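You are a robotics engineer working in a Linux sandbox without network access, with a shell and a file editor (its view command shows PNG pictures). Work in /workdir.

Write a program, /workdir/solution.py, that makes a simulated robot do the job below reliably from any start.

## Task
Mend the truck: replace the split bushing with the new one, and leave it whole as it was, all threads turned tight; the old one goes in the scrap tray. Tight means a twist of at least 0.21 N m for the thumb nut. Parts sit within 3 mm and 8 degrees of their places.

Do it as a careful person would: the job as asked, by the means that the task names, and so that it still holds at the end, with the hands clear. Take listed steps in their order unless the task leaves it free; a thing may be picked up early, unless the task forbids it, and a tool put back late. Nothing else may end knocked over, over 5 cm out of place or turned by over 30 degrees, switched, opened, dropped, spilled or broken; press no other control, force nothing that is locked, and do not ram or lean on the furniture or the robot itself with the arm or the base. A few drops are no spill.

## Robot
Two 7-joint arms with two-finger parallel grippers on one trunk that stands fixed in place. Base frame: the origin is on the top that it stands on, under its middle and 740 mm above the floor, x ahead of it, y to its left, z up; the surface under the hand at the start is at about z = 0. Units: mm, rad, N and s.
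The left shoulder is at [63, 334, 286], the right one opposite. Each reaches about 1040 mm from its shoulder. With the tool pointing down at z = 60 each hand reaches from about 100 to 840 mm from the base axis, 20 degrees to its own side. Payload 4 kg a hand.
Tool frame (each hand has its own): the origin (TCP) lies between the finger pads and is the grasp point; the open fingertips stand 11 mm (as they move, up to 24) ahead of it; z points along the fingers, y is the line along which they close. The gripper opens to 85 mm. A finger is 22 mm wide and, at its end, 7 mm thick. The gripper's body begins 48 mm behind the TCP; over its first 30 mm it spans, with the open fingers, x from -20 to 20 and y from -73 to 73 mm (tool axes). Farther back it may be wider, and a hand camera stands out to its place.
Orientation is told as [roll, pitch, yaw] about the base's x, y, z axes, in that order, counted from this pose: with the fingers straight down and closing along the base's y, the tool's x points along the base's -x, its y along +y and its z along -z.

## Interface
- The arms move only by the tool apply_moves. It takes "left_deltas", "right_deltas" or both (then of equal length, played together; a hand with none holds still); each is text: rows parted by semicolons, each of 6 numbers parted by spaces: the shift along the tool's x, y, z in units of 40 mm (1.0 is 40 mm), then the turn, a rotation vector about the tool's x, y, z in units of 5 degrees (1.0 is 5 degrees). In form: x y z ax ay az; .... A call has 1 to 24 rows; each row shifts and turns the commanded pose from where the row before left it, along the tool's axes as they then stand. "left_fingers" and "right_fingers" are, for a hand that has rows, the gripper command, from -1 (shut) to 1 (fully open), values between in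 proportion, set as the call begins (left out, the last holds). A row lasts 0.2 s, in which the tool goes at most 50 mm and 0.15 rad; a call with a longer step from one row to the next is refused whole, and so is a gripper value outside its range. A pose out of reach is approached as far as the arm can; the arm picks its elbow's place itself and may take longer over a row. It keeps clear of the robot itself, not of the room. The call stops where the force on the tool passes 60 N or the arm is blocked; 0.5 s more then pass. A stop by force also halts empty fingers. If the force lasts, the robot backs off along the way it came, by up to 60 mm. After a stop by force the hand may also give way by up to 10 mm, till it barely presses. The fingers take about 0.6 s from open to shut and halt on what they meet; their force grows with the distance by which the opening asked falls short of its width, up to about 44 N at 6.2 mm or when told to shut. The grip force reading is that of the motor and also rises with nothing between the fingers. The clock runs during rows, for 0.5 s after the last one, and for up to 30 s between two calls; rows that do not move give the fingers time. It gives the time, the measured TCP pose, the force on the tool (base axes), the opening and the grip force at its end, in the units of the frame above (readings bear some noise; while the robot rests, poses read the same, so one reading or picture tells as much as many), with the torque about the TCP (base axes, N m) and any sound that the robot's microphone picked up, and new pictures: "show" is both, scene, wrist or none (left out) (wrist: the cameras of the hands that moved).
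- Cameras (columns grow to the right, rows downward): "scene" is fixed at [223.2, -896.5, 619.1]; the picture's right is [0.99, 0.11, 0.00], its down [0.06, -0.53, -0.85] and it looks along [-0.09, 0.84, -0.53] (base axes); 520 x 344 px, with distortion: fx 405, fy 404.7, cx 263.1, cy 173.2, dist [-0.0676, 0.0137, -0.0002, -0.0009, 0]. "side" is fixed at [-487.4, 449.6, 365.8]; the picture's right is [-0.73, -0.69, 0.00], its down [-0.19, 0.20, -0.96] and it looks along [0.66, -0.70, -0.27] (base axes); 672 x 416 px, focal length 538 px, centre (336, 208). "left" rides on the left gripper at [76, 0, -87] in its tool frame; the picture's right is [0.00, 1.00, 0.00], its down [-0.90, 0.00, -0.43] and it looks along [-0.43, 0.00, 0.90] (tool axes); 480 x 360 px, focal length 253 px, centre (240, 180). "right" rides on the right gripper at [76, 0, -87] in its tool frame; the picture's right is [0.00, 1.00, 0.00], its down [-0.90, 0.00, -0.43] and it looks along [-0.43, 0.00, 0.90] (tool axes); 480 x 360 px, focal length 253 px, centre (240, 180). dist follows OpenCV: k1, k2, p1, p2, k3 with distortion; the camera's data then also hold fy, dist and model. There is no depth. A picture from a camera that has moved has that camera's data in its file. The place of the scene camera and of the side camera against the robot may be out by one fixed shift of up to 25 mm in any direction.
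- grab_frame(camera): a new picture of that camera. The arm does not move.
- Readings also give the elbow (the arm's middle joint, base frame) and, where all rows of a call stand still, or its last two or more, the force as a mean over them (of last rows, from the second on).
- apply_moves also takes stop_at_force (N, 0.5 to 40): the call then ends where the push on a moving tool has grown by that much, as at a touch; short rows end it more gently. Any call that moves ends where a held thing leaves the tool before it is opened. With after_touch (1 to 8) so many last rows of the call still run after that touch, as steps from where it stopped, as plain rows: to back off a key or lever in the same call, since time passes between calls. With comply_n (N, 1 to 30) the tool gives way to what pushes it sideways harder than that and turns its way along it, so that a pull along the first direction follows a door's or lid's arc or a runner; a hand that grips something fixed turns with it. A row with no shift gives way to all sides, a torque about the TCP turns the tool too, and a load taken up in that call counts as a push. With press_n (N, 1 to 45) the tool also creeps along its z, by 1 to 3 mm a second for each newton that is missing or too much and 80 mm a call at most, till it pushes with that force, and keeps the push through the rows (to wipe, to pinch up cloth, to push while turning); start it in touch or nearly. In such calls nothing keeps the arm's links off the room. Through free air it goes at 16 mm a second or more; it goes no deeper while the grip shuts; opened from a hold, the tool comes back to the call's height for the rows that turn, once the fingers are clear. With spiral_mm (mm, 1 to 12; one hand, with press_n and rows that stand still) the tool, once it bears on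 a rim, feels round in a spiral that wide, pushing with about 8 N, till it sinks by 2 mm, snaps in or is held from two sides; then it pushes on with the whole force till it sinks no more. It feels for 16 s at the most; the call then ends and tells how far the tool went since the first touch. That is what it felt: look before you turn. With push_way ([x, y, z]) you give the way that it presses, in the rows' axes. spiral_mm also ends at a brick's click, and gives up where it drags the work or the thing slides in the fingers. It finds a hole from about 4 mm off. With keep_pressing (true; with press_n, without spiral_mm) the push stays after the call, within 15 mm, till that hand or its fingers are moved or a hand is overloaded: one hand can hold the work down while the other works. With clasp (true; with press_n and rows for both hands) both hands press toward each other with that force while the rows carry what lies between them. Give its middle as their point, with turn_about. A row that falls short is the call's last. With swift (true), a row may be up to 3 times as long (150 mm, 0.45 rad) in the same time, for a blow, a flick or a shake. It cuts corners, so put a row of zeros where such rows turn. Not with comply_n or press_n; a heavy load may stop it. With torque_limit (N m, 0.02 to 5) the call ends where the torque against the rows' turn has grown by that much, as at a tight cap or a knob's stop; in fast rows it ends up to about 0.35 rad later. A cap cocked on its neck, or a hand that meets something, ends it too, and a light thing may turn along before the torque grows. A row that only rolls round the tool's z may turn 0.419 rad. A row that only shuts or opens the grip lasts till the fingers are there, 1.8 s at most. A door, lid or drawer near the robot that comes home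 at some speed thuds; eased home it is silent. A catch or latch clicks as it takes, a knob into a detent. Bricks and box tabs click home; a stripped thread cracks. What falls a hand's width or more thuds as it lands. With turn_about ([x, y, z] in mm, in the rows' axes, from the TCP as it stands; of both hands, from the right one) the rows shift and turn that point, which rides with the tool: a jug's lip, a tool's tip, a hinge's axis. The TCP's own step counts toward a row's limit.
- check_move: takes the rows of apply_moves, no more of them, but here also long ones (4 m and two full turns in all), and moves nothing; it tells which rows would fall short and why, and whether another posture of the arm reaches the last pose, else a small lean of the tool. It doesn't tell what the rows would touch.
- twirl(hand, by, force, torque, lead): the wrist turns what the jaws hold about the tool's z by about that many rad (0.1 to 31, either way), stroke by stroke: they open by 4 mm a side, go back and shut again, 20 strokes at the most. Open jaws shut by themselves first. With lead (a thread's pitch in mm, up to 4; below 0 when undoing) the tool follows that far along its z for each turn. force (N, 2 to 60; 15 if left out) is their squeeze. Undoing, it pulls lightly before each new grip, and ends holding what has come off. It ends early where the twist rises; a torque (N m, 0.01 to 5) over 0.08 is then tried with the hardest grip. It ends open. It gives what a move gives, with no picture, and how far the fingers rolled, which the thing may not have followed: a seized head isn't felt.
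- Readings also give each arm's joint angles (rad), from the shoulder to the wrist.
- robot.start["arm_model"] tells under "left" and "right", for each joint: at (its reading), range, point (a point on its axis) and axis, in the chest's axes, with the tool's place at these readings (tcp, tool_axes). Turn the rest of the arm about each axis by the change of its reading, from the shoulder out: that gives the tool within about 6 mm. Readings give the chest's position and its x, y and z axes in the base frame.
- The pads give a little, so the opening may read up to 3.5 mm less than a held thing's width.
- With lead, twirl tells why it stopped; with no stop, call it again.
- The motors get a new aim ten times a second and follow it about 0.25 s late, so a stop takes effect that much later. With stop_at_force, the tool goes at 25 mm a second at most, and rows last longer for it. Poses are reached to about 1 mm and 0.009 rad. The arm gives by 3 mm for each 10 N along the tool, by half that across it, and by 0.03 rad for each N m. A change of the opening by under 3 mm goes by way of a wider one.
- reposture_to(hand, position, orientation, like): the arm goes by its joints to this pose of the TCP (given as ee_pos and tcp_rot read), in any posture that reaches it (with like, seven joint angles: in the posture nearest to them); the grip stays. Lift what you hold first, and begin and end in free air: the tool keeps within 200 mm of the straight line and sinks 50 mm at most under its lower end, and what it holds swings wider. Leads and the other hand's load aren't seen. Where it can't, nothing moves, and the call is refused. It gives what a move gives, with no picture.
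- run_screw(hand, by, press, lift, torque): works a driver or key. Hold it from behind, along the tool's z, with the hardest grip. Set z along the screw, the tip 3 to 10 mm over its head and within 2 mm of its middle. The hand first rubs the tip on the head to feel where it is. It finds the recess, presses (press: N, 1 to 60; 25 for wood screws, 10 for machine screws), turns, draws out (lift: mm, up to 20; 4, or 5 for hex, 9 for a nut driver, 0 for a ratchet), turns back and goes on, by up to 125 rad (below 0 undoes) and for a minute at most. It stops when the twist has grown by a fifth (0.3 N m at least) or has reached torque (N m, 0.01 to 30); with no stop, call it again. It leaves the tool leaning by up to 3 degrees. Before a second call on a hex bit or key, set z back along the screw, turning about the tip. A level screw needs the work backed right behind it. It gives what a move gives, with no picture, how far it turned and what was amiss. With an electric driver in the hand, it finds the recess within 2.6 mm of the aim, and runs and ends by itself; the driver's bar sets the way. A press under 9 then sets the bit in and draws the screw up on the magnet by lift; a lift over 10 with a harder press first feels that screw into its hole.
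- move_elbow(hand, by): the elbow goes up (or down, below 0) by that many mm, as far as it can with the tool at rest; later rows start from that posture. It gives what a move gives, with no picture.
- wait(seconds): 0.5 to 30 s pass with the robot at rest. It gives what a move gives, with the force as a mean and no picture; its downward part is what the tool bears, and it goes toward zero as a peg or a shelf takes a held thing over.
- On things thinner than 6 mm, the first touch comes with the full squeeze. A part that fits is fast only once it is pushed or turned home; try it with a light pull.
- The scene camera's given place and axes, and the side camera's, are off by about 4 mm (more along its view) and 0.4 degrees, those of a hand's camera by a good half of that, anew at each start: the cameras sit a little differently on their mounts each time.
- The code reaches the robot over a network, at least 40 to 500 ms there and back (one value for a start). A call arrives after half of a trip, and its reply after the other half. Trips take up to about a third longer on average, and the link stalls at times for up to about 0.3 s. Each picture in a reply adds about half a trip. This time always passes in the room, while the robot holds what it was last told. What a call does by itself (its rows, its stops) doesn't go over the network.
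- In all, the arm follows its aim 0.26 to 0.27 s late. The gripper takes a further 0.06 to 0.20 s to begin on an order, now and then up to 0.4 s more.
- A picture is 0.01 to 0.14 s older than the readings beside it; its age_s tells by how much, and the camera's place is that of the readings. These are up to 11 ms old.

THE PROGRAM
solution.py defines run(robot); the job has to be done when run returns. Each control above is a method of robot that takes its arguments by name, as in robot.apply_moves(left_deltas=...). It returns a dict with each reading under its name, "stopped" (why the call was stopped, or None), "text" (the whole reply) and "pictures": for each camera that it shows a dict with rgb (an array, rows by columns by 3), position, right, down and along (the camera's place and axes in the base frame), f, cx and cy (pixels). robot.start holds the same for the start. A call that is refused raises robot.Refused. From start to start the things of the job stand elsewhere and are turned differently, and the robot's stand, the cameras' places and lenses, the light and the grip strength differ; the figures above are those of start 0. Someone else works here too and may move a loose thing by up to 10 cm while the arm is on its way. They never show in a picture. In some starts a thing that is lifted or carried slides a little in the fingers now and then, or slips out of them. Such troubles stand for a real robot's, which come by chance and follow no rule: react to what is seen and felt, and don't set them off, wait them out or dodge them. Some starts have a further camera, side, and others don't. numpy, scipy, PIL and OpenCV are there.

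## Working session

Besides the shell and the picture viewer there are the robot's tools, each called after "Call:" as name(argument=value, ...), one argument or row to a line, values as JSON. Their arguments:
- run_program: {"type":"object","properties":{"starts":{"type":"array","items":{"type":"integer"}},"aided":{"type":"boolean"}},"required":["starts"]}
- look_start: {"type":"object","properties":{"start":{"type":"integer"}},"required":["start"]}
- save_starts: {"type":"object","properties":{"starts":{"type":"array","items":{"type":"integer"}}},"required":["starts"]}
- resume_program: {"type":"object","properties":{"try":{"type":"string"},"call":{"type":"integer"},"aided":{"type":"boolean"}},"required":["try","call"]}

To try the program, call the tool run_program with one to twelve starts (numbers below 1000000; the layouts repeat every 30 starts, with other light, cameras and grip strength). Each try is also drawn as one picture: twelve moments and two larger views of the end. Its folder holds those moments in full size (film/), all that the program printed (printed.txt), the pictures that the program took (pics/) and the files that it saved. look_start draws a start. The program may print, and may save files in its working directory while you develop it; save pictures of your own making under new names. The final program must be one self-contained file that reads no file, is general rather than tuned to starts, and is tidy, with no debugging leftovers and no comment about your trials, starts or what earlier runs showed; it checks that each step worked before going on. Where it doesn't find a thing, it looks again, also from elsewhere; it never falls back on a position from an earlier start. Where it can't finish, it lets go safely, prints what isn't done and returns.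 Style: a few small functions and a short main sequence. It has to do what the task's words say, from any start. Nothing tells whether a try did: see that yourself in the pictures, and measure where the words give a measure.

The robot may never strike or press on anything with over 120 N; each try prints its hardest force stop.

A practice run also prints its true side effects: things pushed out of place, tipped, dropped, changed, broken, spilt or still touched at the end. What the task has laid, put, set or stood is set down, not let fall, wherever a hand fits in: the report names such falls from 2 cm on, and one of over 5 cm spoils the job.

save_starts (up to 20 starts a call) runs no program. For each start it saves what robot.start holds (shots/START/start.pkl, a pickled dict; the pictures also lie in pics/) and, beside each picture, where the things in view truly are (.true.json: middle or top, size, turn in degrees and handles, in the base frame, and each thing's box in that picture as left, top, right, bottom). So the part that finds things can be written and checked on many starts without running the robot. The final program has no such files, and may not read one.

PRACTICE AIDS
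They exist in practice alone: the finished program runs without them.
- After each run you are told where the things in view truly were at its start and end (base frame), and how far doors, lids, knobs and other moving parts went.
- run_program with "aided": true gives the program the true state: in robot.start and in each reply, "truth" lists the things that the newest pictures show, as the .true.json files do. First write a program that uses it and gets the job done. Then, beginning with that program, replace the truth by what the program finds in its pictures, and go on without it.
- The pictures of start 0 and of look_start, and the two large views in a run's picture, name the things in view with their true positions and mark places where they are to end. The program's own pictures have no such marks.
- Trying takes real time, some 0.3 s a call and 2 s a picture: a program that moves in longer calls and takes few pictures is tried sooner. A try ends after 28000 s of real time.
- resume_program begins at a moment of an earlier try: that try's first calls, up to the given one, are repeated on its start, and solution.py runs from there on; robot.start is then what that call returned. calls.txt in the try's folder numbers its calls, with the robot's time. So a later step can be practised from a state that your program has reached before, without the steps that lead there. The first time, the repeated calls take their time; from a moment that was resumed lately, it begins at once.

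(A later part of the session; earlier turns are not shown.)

```bash
cd /workdir && ls -la . src dev runs && cat src/0_debug.py src/1_geo.py src/2_arm.py
```

```text
.:
total 48
drwxr-xr-x  9 agent agent 4096 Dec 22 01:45 .
drwxr-xr-x 22 root  root  4096 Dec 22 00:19 ..
drwxr-xr-x  2 agent agent 4096 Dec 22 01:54 dev
drwxr-xr-x  2 agent agent 4096 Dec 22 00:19 pics
drwxr-xr-x 18 agent agent 4096 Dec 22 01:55 runs
drwxr-xr-x 32 agent agent 4096 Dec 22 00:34 shots
-rw-r--r--  1 agent agent 8737 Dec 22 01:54 solution.py
drwxr-xr-x  2 agent agent 4096 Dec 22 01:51 src
drwxr-xr-x  3 agent agent 4096 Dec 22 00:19 start0
drwxr-xr-x  2 agent agent 4096 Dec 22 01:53 viz

dev:
total 88
drwxr-xr-x 2 agent agent 4096 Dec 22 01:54 .
drwxr-xr-x 9 agent agent 4096 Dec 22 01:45 ..
-rw-r--r-- 1 agent agent 5323 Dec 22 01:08 base.py
-rw-r--r-- 1 agent agent 2618 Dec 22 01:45 d1.py
-rw-r--r-- 1 agent agent 1987 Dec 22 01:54 d2.py
-rw-r--r-- 1 agent agent  597 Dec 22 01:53 dims.pkl
-rw-r--r-- 1 agent agent 3663 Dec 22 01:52 dims.py
-rw-r--r-- 1 agent agent  861 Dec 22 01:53 dims2.py
-rw-r--r-- 1 agent agent 2267 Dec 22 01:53 dims3.py
-rw-r--r-- 1 agent agent 1128 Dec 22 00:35 e1.py
-rw-r--r-- 1 agent agent 1807 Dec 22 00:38 e2.py
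-rw-r--r-- 1 agent agent  779 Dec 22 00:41 e3.py
-rw-r--r-- 1 agent agent 2112 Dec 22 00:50 e4.py
-rw-r--r-- 1 agent agent  760 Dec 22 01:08 e5.py
-rw-r--r-- 1 agent agent 2690 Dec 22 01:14 e6.py
-rw-r--r-- 1 agent agent 2012 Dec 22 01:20 e7.py
-rw-r--r-- 1 agent agent 2917 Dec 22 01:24 e8.py
-rw-r--r-- 1 agent agent 1717 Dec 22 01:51 lab.py
-rw-r--r-- 1 agent agent  643 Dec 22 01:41 layouts.py
-rw-r--r-- 1 agent agent  852 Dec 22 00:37 sheet.py
-rw-r--r-- 1 agent agent 1341 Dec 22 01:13 tools.py

runs:
total 72
drwxr-xr-x 18 agent agent 4096 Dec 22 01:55 .
drwxr-xr-x  9 agent agent 4096 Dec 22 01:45 ..
drwxr-xr-x  3 agent agent 4096 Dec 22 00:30 002_start1
drwxr-xr-x  4 agent agent 4096 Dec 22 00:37 004_start6
drwxr-xr-x  4 agent agent 4096 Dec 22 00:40 005_start23
drwxr-xr-x  4 agent agent 4096 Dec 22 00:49 006_start23
drwxr-xr-x  4 agent agent 4096 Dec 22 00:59 007_start23
drwxr-xr-x  4 agent agent 4096 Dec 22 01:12 008_start23
drwxr-xr-x  4 agent agent 4096 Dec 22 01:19 009_start23
drwxr-xr-x  4 agent agent 4096 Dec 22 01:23 010_start23
drwxr-xr-x  4 agent agent 4096 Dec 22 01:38 011_start23
drwxr-xr-x  4 agent agent 4096 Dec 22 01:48 012_start30
drwxr-xr-x  4 agent agent 4096 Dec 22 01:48 012_start35
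drwxr-xr-x  4 agent agent 4096 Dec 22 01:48 012_start51
drwxr-xr-x  4 agent agent 4096 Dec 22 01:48 012_start52
drwxr-xr-x  4 agent agent 4096 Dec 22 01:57 013_start1
drwxr-xr-x  4 agent agent 4096 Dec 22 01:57 013_start23
drwxr-xr-x  4 agent agent 4096 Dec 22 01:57 013_start6

src:
total 36
drwxr-xr-x 2 agent agent 4096 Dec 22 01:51 .
drwxr-xr-x 9 agent agent 4096 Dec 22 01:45 ..
-rw-r--r-- 1 agent agent  887 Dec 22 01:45 0_debug.py
-rw-r--r-- 1 agent agent 1466 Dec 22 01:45 1_geo.py
-rw-r--r-- 1 agent agent 4397 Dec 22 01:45 2_arm.py
-rw-r--r-- 1 agent agent 3129 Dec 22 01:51 3_view.py
-rw-r--r-- 1 agent agent 4605 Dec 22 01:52 4_fit.py
import time as _time
import numpy as np
np.set_printoptions(suppress=True, precision=2, linewidth=250)
def log_move(a, n):
    r = a.reply
    extra = [l[:150] for l in r["text"].split("\n") if not l.startswith(("left_", "right_", "chest", "time", "left joints allow", "right joints allow", "truth"))]
    yaw, tilt = yaw_and_tilt(a.pose[:3, :3])
    import sys
    f = sys._getframe(2); names = []
    while f and len(names) < 3 and f.f_code.co_name != "run":
        if f.f_code.co_name not in ("<genexpr>", "move", "play"): names.append(f.f_code.co_name)
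        f = f.f_back
    print(f"{r['time']:6.1f} {'<'.join(names):24s} {a.side[0]}{n:3d} {a.position} e{a.position - a.aim[:3, 3]} yaw {yaw / DEG:.1f} tilt {np.linalg.norm(tilt) / DEG:.1f} F{a.force} T{a.torque} w {a.width} q{a.joints}", extra or "")
def truths(reply):
    return {t["name"]: t for t in reply.get("truth", [])}
import math

import cv2
import numpy as np
from scipy import ndimage
from scipy.spatial.transform import Rotation

TAU = 2 * math.pi
DEG = math.pi / 180
X, Y, UP = np.eye(3)
DOWN = np.diag([-1.0, 1.0, -1.0])
STILL = np.zeros(6)
WRIST, UPPER_ARM, FOREARM = 310.0, 421.0, 314.0
TIPS = 23.9


class Trouble(Exception):
    """A step could not be finished."""


def turn(vector):
    return Rotation.from_rotvec(np.array(vector, float)).as_matrix()


def way(angle):
    return np.array([math.cos(angle), math.sin(angle), 0.0])


def frame(position=(0, 0, 0), axes=np.eye(3)):
    pose = np.eye(4)
    pose[:3, :3], pose[:3, 3] = axes, position
    return pose


def shifted(pose, shift):
    return frame(pose[:3, 3] + shift, pose[:3, :3])


def carry(pose, points):
    return np.asarray(points, float) @ pose[:3, :3].T + pose[:3, 3]


def step_of(row):
    return frame(row[:3], turn(row[3:]))


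def row_between(start, end):
    step = np.linalg.inv(start) @ end
    return np.r_[step[:3, 3], Rotation.from_matrix(step[:3, :3]).as_rotvec()]


def attitude(yaw, lean=0.0):
    """Tool axes with the fingers down, leaning about their closing line (camera side up)."""
    return turn(UP * yaw) @ turn(Y * lean) @ DOWN


def yaw_and_tilt(axes):
    hinge = np.cross(-UP, axes[:, 2])
    sine = np.linalg.norm(hinge)
    tilt = hinge / max(sine, 1e-9) * math.atan2(sine, -axes[2, 2])
    level = turn(-tilt) @ axes
    return math.atan2(-level[1, 0], -level[0, 0]), tilt


class Arm:
    """One arm: its readings, the pose that it was last told to take, and its moves."""

    def __init__(self, robot, side):
        self.robot, self.side = robot, side
        self.shoulder = np.array([60.0, 330.0 if side == "left" else -330.0, 286.0])
        self.camera_error = np.zeros(6)
        self.read(robot.start)
        self.aim = self.home = self.pose

    def read(self, reply):
        value = lambda name: np.array(reply[f"{self.side}_{name}"], float)
        self.reply = reply
        self.position, self.width = value("ee_pos"), float(value("width"))
        self.pose = frame(self.position, Rotation.from_euler("xyz", value("tcp_rot")).as_matrix() @ DOWN)
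        self.joints, self.torque = value("joint angles"), value("torque")
        self.force = value("mean force" if f"{self.side}_mean force" in reply else "ft_force")

    def polar(self, pose):
        """Wrist place about the shoulder (radius, bearing, height), the hand's roll and its tilt."""
        wrist = pose[:3, 3] - WRIST * pose[:3, 2] - self.shoulder
        bearing = math.atan2(wrist[1], wrist[0])
        yaw, tilt = yaw_and_tilt(pose[:3, :3])
        return np.r_[math.hypot(*wrist[:2]), bearing, wrist[2], (yaw - bearing) % TAU, tilt]

    def from_polar(self, p):
        axes = turn(p[4:]) @ attitude(p[1] + p[3])
        return frame(self.shoulder + p[0] * way(p[1]) + p[2] * UP + WRIST * axes[:, 2], axes)

    def reaches(self, pose):
        radius, bearing, height, roll = self.polar(pose)[:4]
        span = math.hypot(radius, height)
        if not (258 < span < 715 and radius > 150 and 28 * DEG < roll < 332 * DEG and abs(bearing) < 2.4):
            return False
        pitch = math.atan2(height, radius) - math.acos((FOREARM**2 + span**2 - UPPER_ARM**2) / (2 * FOREARM * span))
        return (math.cos(pitch) * way(bearing) + math.sin(pitch) * UP) @ pose[:3, 2] > math.cos(1.95)

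    def path(self, start, end, step=45.0):
        """Poses from start to end, round the shoulder and within the wrist's range."""
        a, b = self.polar(start), self.polar(end)
        if start is self.aim:
            roll = math.pi + self.joints[6] * (1 if self.side == "right" else -1)
            a[3] += TAU * round((roll - a[3]) / TAU)
        count = max(1, math.ceil(np.linalg.norm(end[:3, 3] - start[:3, 3]) / step))
        while True:
            poses = [self.from_polar(a + (b - a) * i / count) for i in range(count + 1)]
            rows = np.array([row_between(p, q) for p, q in zip(poses, poses[1:])])
            excess = max(np.linalg.norm(rows[:, :3], axis=1).max() / step,
                         np.linalg.norm(rows[:, 3:], axis=1).max() / 0.145)
            if excess < 1.001:
                return poses
            count = math.ceil(count * excess)

    def deltas(self, rows):
        unit = np.repeat([40.0, 5 * DEG], 3)
        return {f"{self.side}_deltas": "; ".join(" ".join(f"{v:.6f}" for v in row / unit) for row in rows)}

    def play(self, rows, width=None, **options):
        """Runs the rows and tells whether they were stopped or fell short."""
        if width is not None:
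            options[f"{self.side}_fingers"] = width / 42.5 - 1
        self.read(self.robot.apply_moves(**self.deltas(rows), **options))
        for row in rows:
            self.aim = self.aim @ step_of(row)
        stopped = bool(self.reply["stopped"]) or "as far as the arm can" in self.reply["text"]
        log_move(self, len(rows))  #DEBUG
        if stopped:
            self.aim = self.pose
        elif np.any(rows) and np.linalg.norm(self.force[:2]) < 2 and -6 < self.force[2] < 2:
            self.aim = self.aim @ step_of(0.35 * row_between(self.aim, self.pose))
        return stopped

    def move(self, target, step=45.0, **options):
        poses = self.path(self.aim, target, step)
        rows = [row_between(p, q) for p, q in zip(poses, poses[1:])]
        return any(self.play(rows[i:i + 24], **options) for i in range(0, len(rows), 24))

    def go(self, target, **options):
        for _ in range(3):
            self.move(target, **options)
            miss = row_between(self.pose, target)
            if np.linalg.norm(miss[:3]) < 3 and np.linalg.norm(miss[3:]) < 2 * DEG:
                return
        raise Trouble(f"the {self.side} arm does not get to {target[:3, 3].round()}")

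    def fingers(self, width):
        self.play([STILL], width)
```

```bash
cd /workdir && cat src/3_view.py src/4_fit.py dev/lab.py
```

```text
class View:
    """A picture of a hand camera, with the camera's pose corrected by its mounting error."""

    def __init__(self, picture, error=STILL):
        axes = np.c_[picture["right"], picture["down"], picture["along"]]
        self.given = frame(picture["position"], Rotation.from_matrix(axes).as_matrix())
        self.pose = self.given @ step_of(error)
        self.focal, self.centre = picture["f"], np.array([picture["cx"], picture["cy"]]) - 0.5
        self.rgb = cv2.GaussianBlur(picture["rgb"].astype(np.float32), (0, 0), 0.7)
        self.hue, self.saturation, self.value = cv2.split(cv2.cvtColor(self.rgb, cv2.COLOR_RGB2HSV))
        self.tone = np.sqrt(self.rgb)

    def project(self, points):
        local = (points - self.pose[:3, 3]) @ self.pose[:3, :3]
        return self.centre + self.focal * local[..., :2] / np.maximum(local[..., 2:], 1.0)

    def onto_level(self, pixels, z):
        rays = np.c_[(np.atleast_2d(pixels) - self.centre) / self.focal, np.ones(len(np.atleast_2d(pixels)))]
        rays = rays @ self.pose[:3, :3].T
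        return self.pose[:3, 3] + rays * (z - self.pose[2, 3]) / np.minimum(rays[:, 2:], -0.05)

    def sample(self, image, pixels, outside=0.0):
        flat = np.clip(pixels.reshape(-1, pixels.shape[-2], 2), -9, 9999).astype(np.float32)
        values = cv2.remap(image.astype(np.float32, copy=False), flat, None, cv2.INTER_LINEAR, borderValue=[outside] * 3)
        return values.reshape(pixels.shape[:-1] + image.shape[2:])

    def table(self):
        """Mask of the pixels that show the bare, blue-grey table."""
        red, green, blue = cv2.split(np.log(cv2.GaussianBlur(self.rgb, (0, 0), 1.0) + 4))
        cool, greenish = blue - red, green - (red + blue) / 2
        mask = (cool > 0.05) & (greenish < 0.2) & (self.value > 30)
        for _ in range(2):
            if mask.any():
                usual = [np.median(channel[mask]) for channel in (cool, greenish, green)]
                mask = (cool > usual[0] - 0.13) & (abs(greenish - usual[1]) < 0.09) & (abs(green - usual[2]) < 0.5)
        return ndimage.binary_opening(mask, iterations=2, border_value=1)


class Bench:
    """Where the table is bare, and how high the things on it may be."""

    CELL, TOP = 10.0, 280.0
    CORNER = np.array([-300.0, -1000.0])
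    CELLS = np.dstack(np.mgrid[0:130, 0:180]) * CELL + CORNER

    def __init__(self, views):
        levels = np.arange(0, self.TOP + 50, self.CELL)
        points = np.stack([np.dstack([self.CELLS, np.full(self.CELLS.shape[:2], z)]) for z in levels])
        seen_through, votes = np.zeros(points.shape[:3], bool), np.zeros(points.shape[1:3])
        for view in views:
            pixels = view.project(points)
            table = view.sample(view.table(), pixels, outside=-1)
            seen_through |= table > 0.9
            votes += np.where(table[0] > 0.5, 1.0, -0.6 * ((table[0] >= 0) & (pixels[0, ..., 1] < 210)))
        clear = ndimage.minimum_filter1d(seen_through, 4, axis=0, origin=-2)
        self.height = np.where(clear.any(0), np.minimum(levels[clear.argmax(0)], self.TOP), self.TOP)
        self.bare = votes > 0.5


def rim(centre, normal, radius, hole=False):
    """Outline of a round face that looks along normal: gives points and tangents as seen from an eye."""
    centre, normal = np.array(centre, float), np.array(normal, float)
    angles = np.linspace(0, TAU, 36, endpoint=False)[:, None]
    spokes = np.cos(angles) * X + np.sin(angles) * np.cross(normal, X)

    def seen(eye):
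        points = centre + radius * spokes
        visible = ((eye - points) @ normal > 0) | ((((eye - points) * spokes).sum(1) > 0) & (not hole))
        return points[visible], np.cross(normal, spokes)[visible]
    return seen


def barrel(start, end, radius):
    """The two flanks of a cylinder, as seen from an eye."""
    line = np.linspace(start, end, 9)
    axis = (line[-1] - line[0]) / np.linalg.norm(line[-1] - line[0])

    def seen(eye):
        across = np.cross(axis, eye - line[0])
        distance = np.linalg.norm(across)
        towards, sine = np.cross(across, axis) / distance, min(radius / distance, 1.0)
        flanks = [line + radius * (sine * towards + side * math.sqrt(1 - sine**2) * across / distance) for side in (-1, 1)]
        return np.concatenate(flanks), np.tile(axis, (2 * len(line), 1))
    return seen


def outline(view, shape, pose):
    """The shape's visible edge points (in its own frame), their pixels and the edges' normals there."""
    eye = carry(np.linalg.inv(pose), view.pose[:3, 3])
    points, tangents = map(np.concatenate, zip(*(edge(eye) for edge in shape)))
    pixels = view.project(carry(pose, points))
    along = view.project(carry(pose, points + 0.1 * tangents)) - pixels
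    normals = along[:, ::-1] * [1, -1] / (np.linalg.norm(along, axis=1, keepdims=True) + 1e-9)
    inside = ((pixels > 3) & (pixels < 2 * view.centre - 3)).all(1)
    return points[inside], pixels[inside], normals[inside]


def nearest_edges(view, pixels, normals, reach):
    """For each pixel, how far along its normal the picture has an edge, and how clear (0 to 1) that is."""
    offsets = np.arange(-reach - 1, reach + 1.01, 0.25)
    profiles = view.sample(view.tone, pixels[:, None] + offsets[:, None] * normals[:, None])
    slope = np.linalg.norm(profiles[:, 4:] - profiles[:, :-4], axis=2)
    peaks = (slope[:, 1:-1] >= slope[:, :-2]) & (slope[:, 1:-1] >= slope[:, 2:])
    offsets, slope = offsets[3:-3], slope[:, 1:-1] * peaks
    best = (np.sqrt(slope) * np.exp(-0.5 * (offsets / reach) ** 2)).argmax(1)
    strength = slope[np.arange(len(best)), best]
    return offsets[best], strength**2 / (strength**2 + 0.15**2)


def fit(views, shape, pose, leeway, camera_leeway=STILL, reaches=(6, 6, 4, 4, 2.5, 2.5, 1.5, 1.5)):
    """Moves the shape (and the camera on its mount) until its outline lies on the pictures' edges.

    The leeways tell how far off pose and camera may be, in mm and rad along their own axes.
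    Gives the pose, the share of the outline that lies on an edge, and the camera's correction.
    """
    scale = np.r_[leeway, camera_leeway]
    change, support = np.zeros(12), 0.0

    def pixels_of(view, points, change):
        camera = view.pose @ np.linalg.inv(step_of(scale[6:] * change[6:])) @ np.linalg.inv(view.pose)
        return view.project(carry(camera @ pose @ step_of(scale[:6] * change[:6]), points))

    for reach in reaches:
        slopes, gaps, weights = [], [], []
        for view in views:
            points, _, normals = outline(view, shape, pose @ step_of(scale[:6] * change[:6]))
            if len(points):
                pixels = pixels_of(view, points, change)
                gap, weight = nearest_edges(view, pixels, normals, reach)
                moves = [pixels_of(view, points, change + 1e-3 * unit) - pixels for unit in np.eye(12)]
                slopes.append((np.array(moves) * normals).sum(2).T * 1e3)
                gaps.append(gap), weights.append(weight)
        if not gaps:
            break
        slopes, gaps, weights = map(np.concatenate, (slopes, gaps, weights))
        support = np.sum(weights * (abs(gaps) < 0.9)) / max(len(gaps), 40)
        step = np.zeros(12)
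        for _ in range(4):
            trust = weights / (1 + ((gaps - slopes @ step) / (0.3 * reach)) ** 2) ** 2 / (0.5 * reach) ** 2
            step = np.linalg.solve(slopes.T @ (trust[:, None] * slopes) + np.eye(12), slopes.T @ (trust * gaps) - change)
        change += step
    return pose @ step_of(scale[:6] * change[:6]), support, scale[6:] * change[6:]


def straight(start, end):
    line = np.linspace(start, end, 9)
    return lambda eye: (line, np.tile((line[-1] - line[0]) / np.linalg.norm(line[-1] - line[0]), (len(line), 1)))
import sys, glob, json, os, time
sys.path.insert(0,'/workdir/dev')
from tools import load
from PIL import Image, ImageDraw
src=''.join(open(f).read() for f in sorted(glob.glob('/workdir/src/*.py')))
exec(compile(src,'src','exec'))
def pics(run, side='*'):
    return sorted(f for f in glob.glob(f'/workdir/runs/{run}/pics/*_{side}.png') if f.endswith(('left.png','right.png')))
def tile(ims,cols,out='/workdir/viz/s.png',scale=1):
    ims=[cv2.resize(np.clip(i,0,255).astype(np.uint8),None,fx=scale,fy=scale,interpolation=cv2.INTER_AREA if scale<1 else cv2.INTER_CUBIC) for i in ims]
    h=max(i.shape[0] for i in ims); w=max(i.shape[1] for i in ims)
    S=np.zeros((h*((len(ims)+cols-1)//cols),w*cols,3),np.uint8)
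    for k,i in enumerate(ims):
        if i.ndim==2: i=np.dstack([i]*3)
        S[k//cols*h:k//cols*h+i.shape[0],k%cols*w:k%cols*w+i.shape[1]]=i
    Image.fromarray(S).save(out)
def label(im,t):
    im=np.ascontiguousarray(np.clip(im,0,255).astype(np.uint8)); cv2.putText(im,t,(3,14),0,0.45,(255,255,0),1); return im
def draw(view,shape,pose,s=3,pad=12,box=None,gain=1.3,im=None):
    pts,px,n=outline(view,shape,pose)
    if box is None:
        lo=np.maximum(px.min(0)-pad,0).astype(int); hi=np.minimum(px.max(0)+pad,[480,360]).astype(int)
    else: lo,hi=np.array(box[:2]),np.array(box[2:])
    im=cv2.resize(view.raw[lo[1]:hi[1],lo[0]:hi[0]].astype(np.float32)*gain,None,fx=s,fy=s,interpolation=cv2.INTER_CUBIC)
    im=np.ascontiguousarray(np.clip(im,0,255).astype(np.uint8))
    for p in px:
        q=(p-lo+0.5)*s-0.5
        cv2.circle(im,(int(round(q[0])),int(round(q[1]))),1,(255,0,255),-1)
    return im
def view(f,err=STILL):
    p=load(f); v=View(p,err); v.raw=p['rgb']; v.file=f; return v
```

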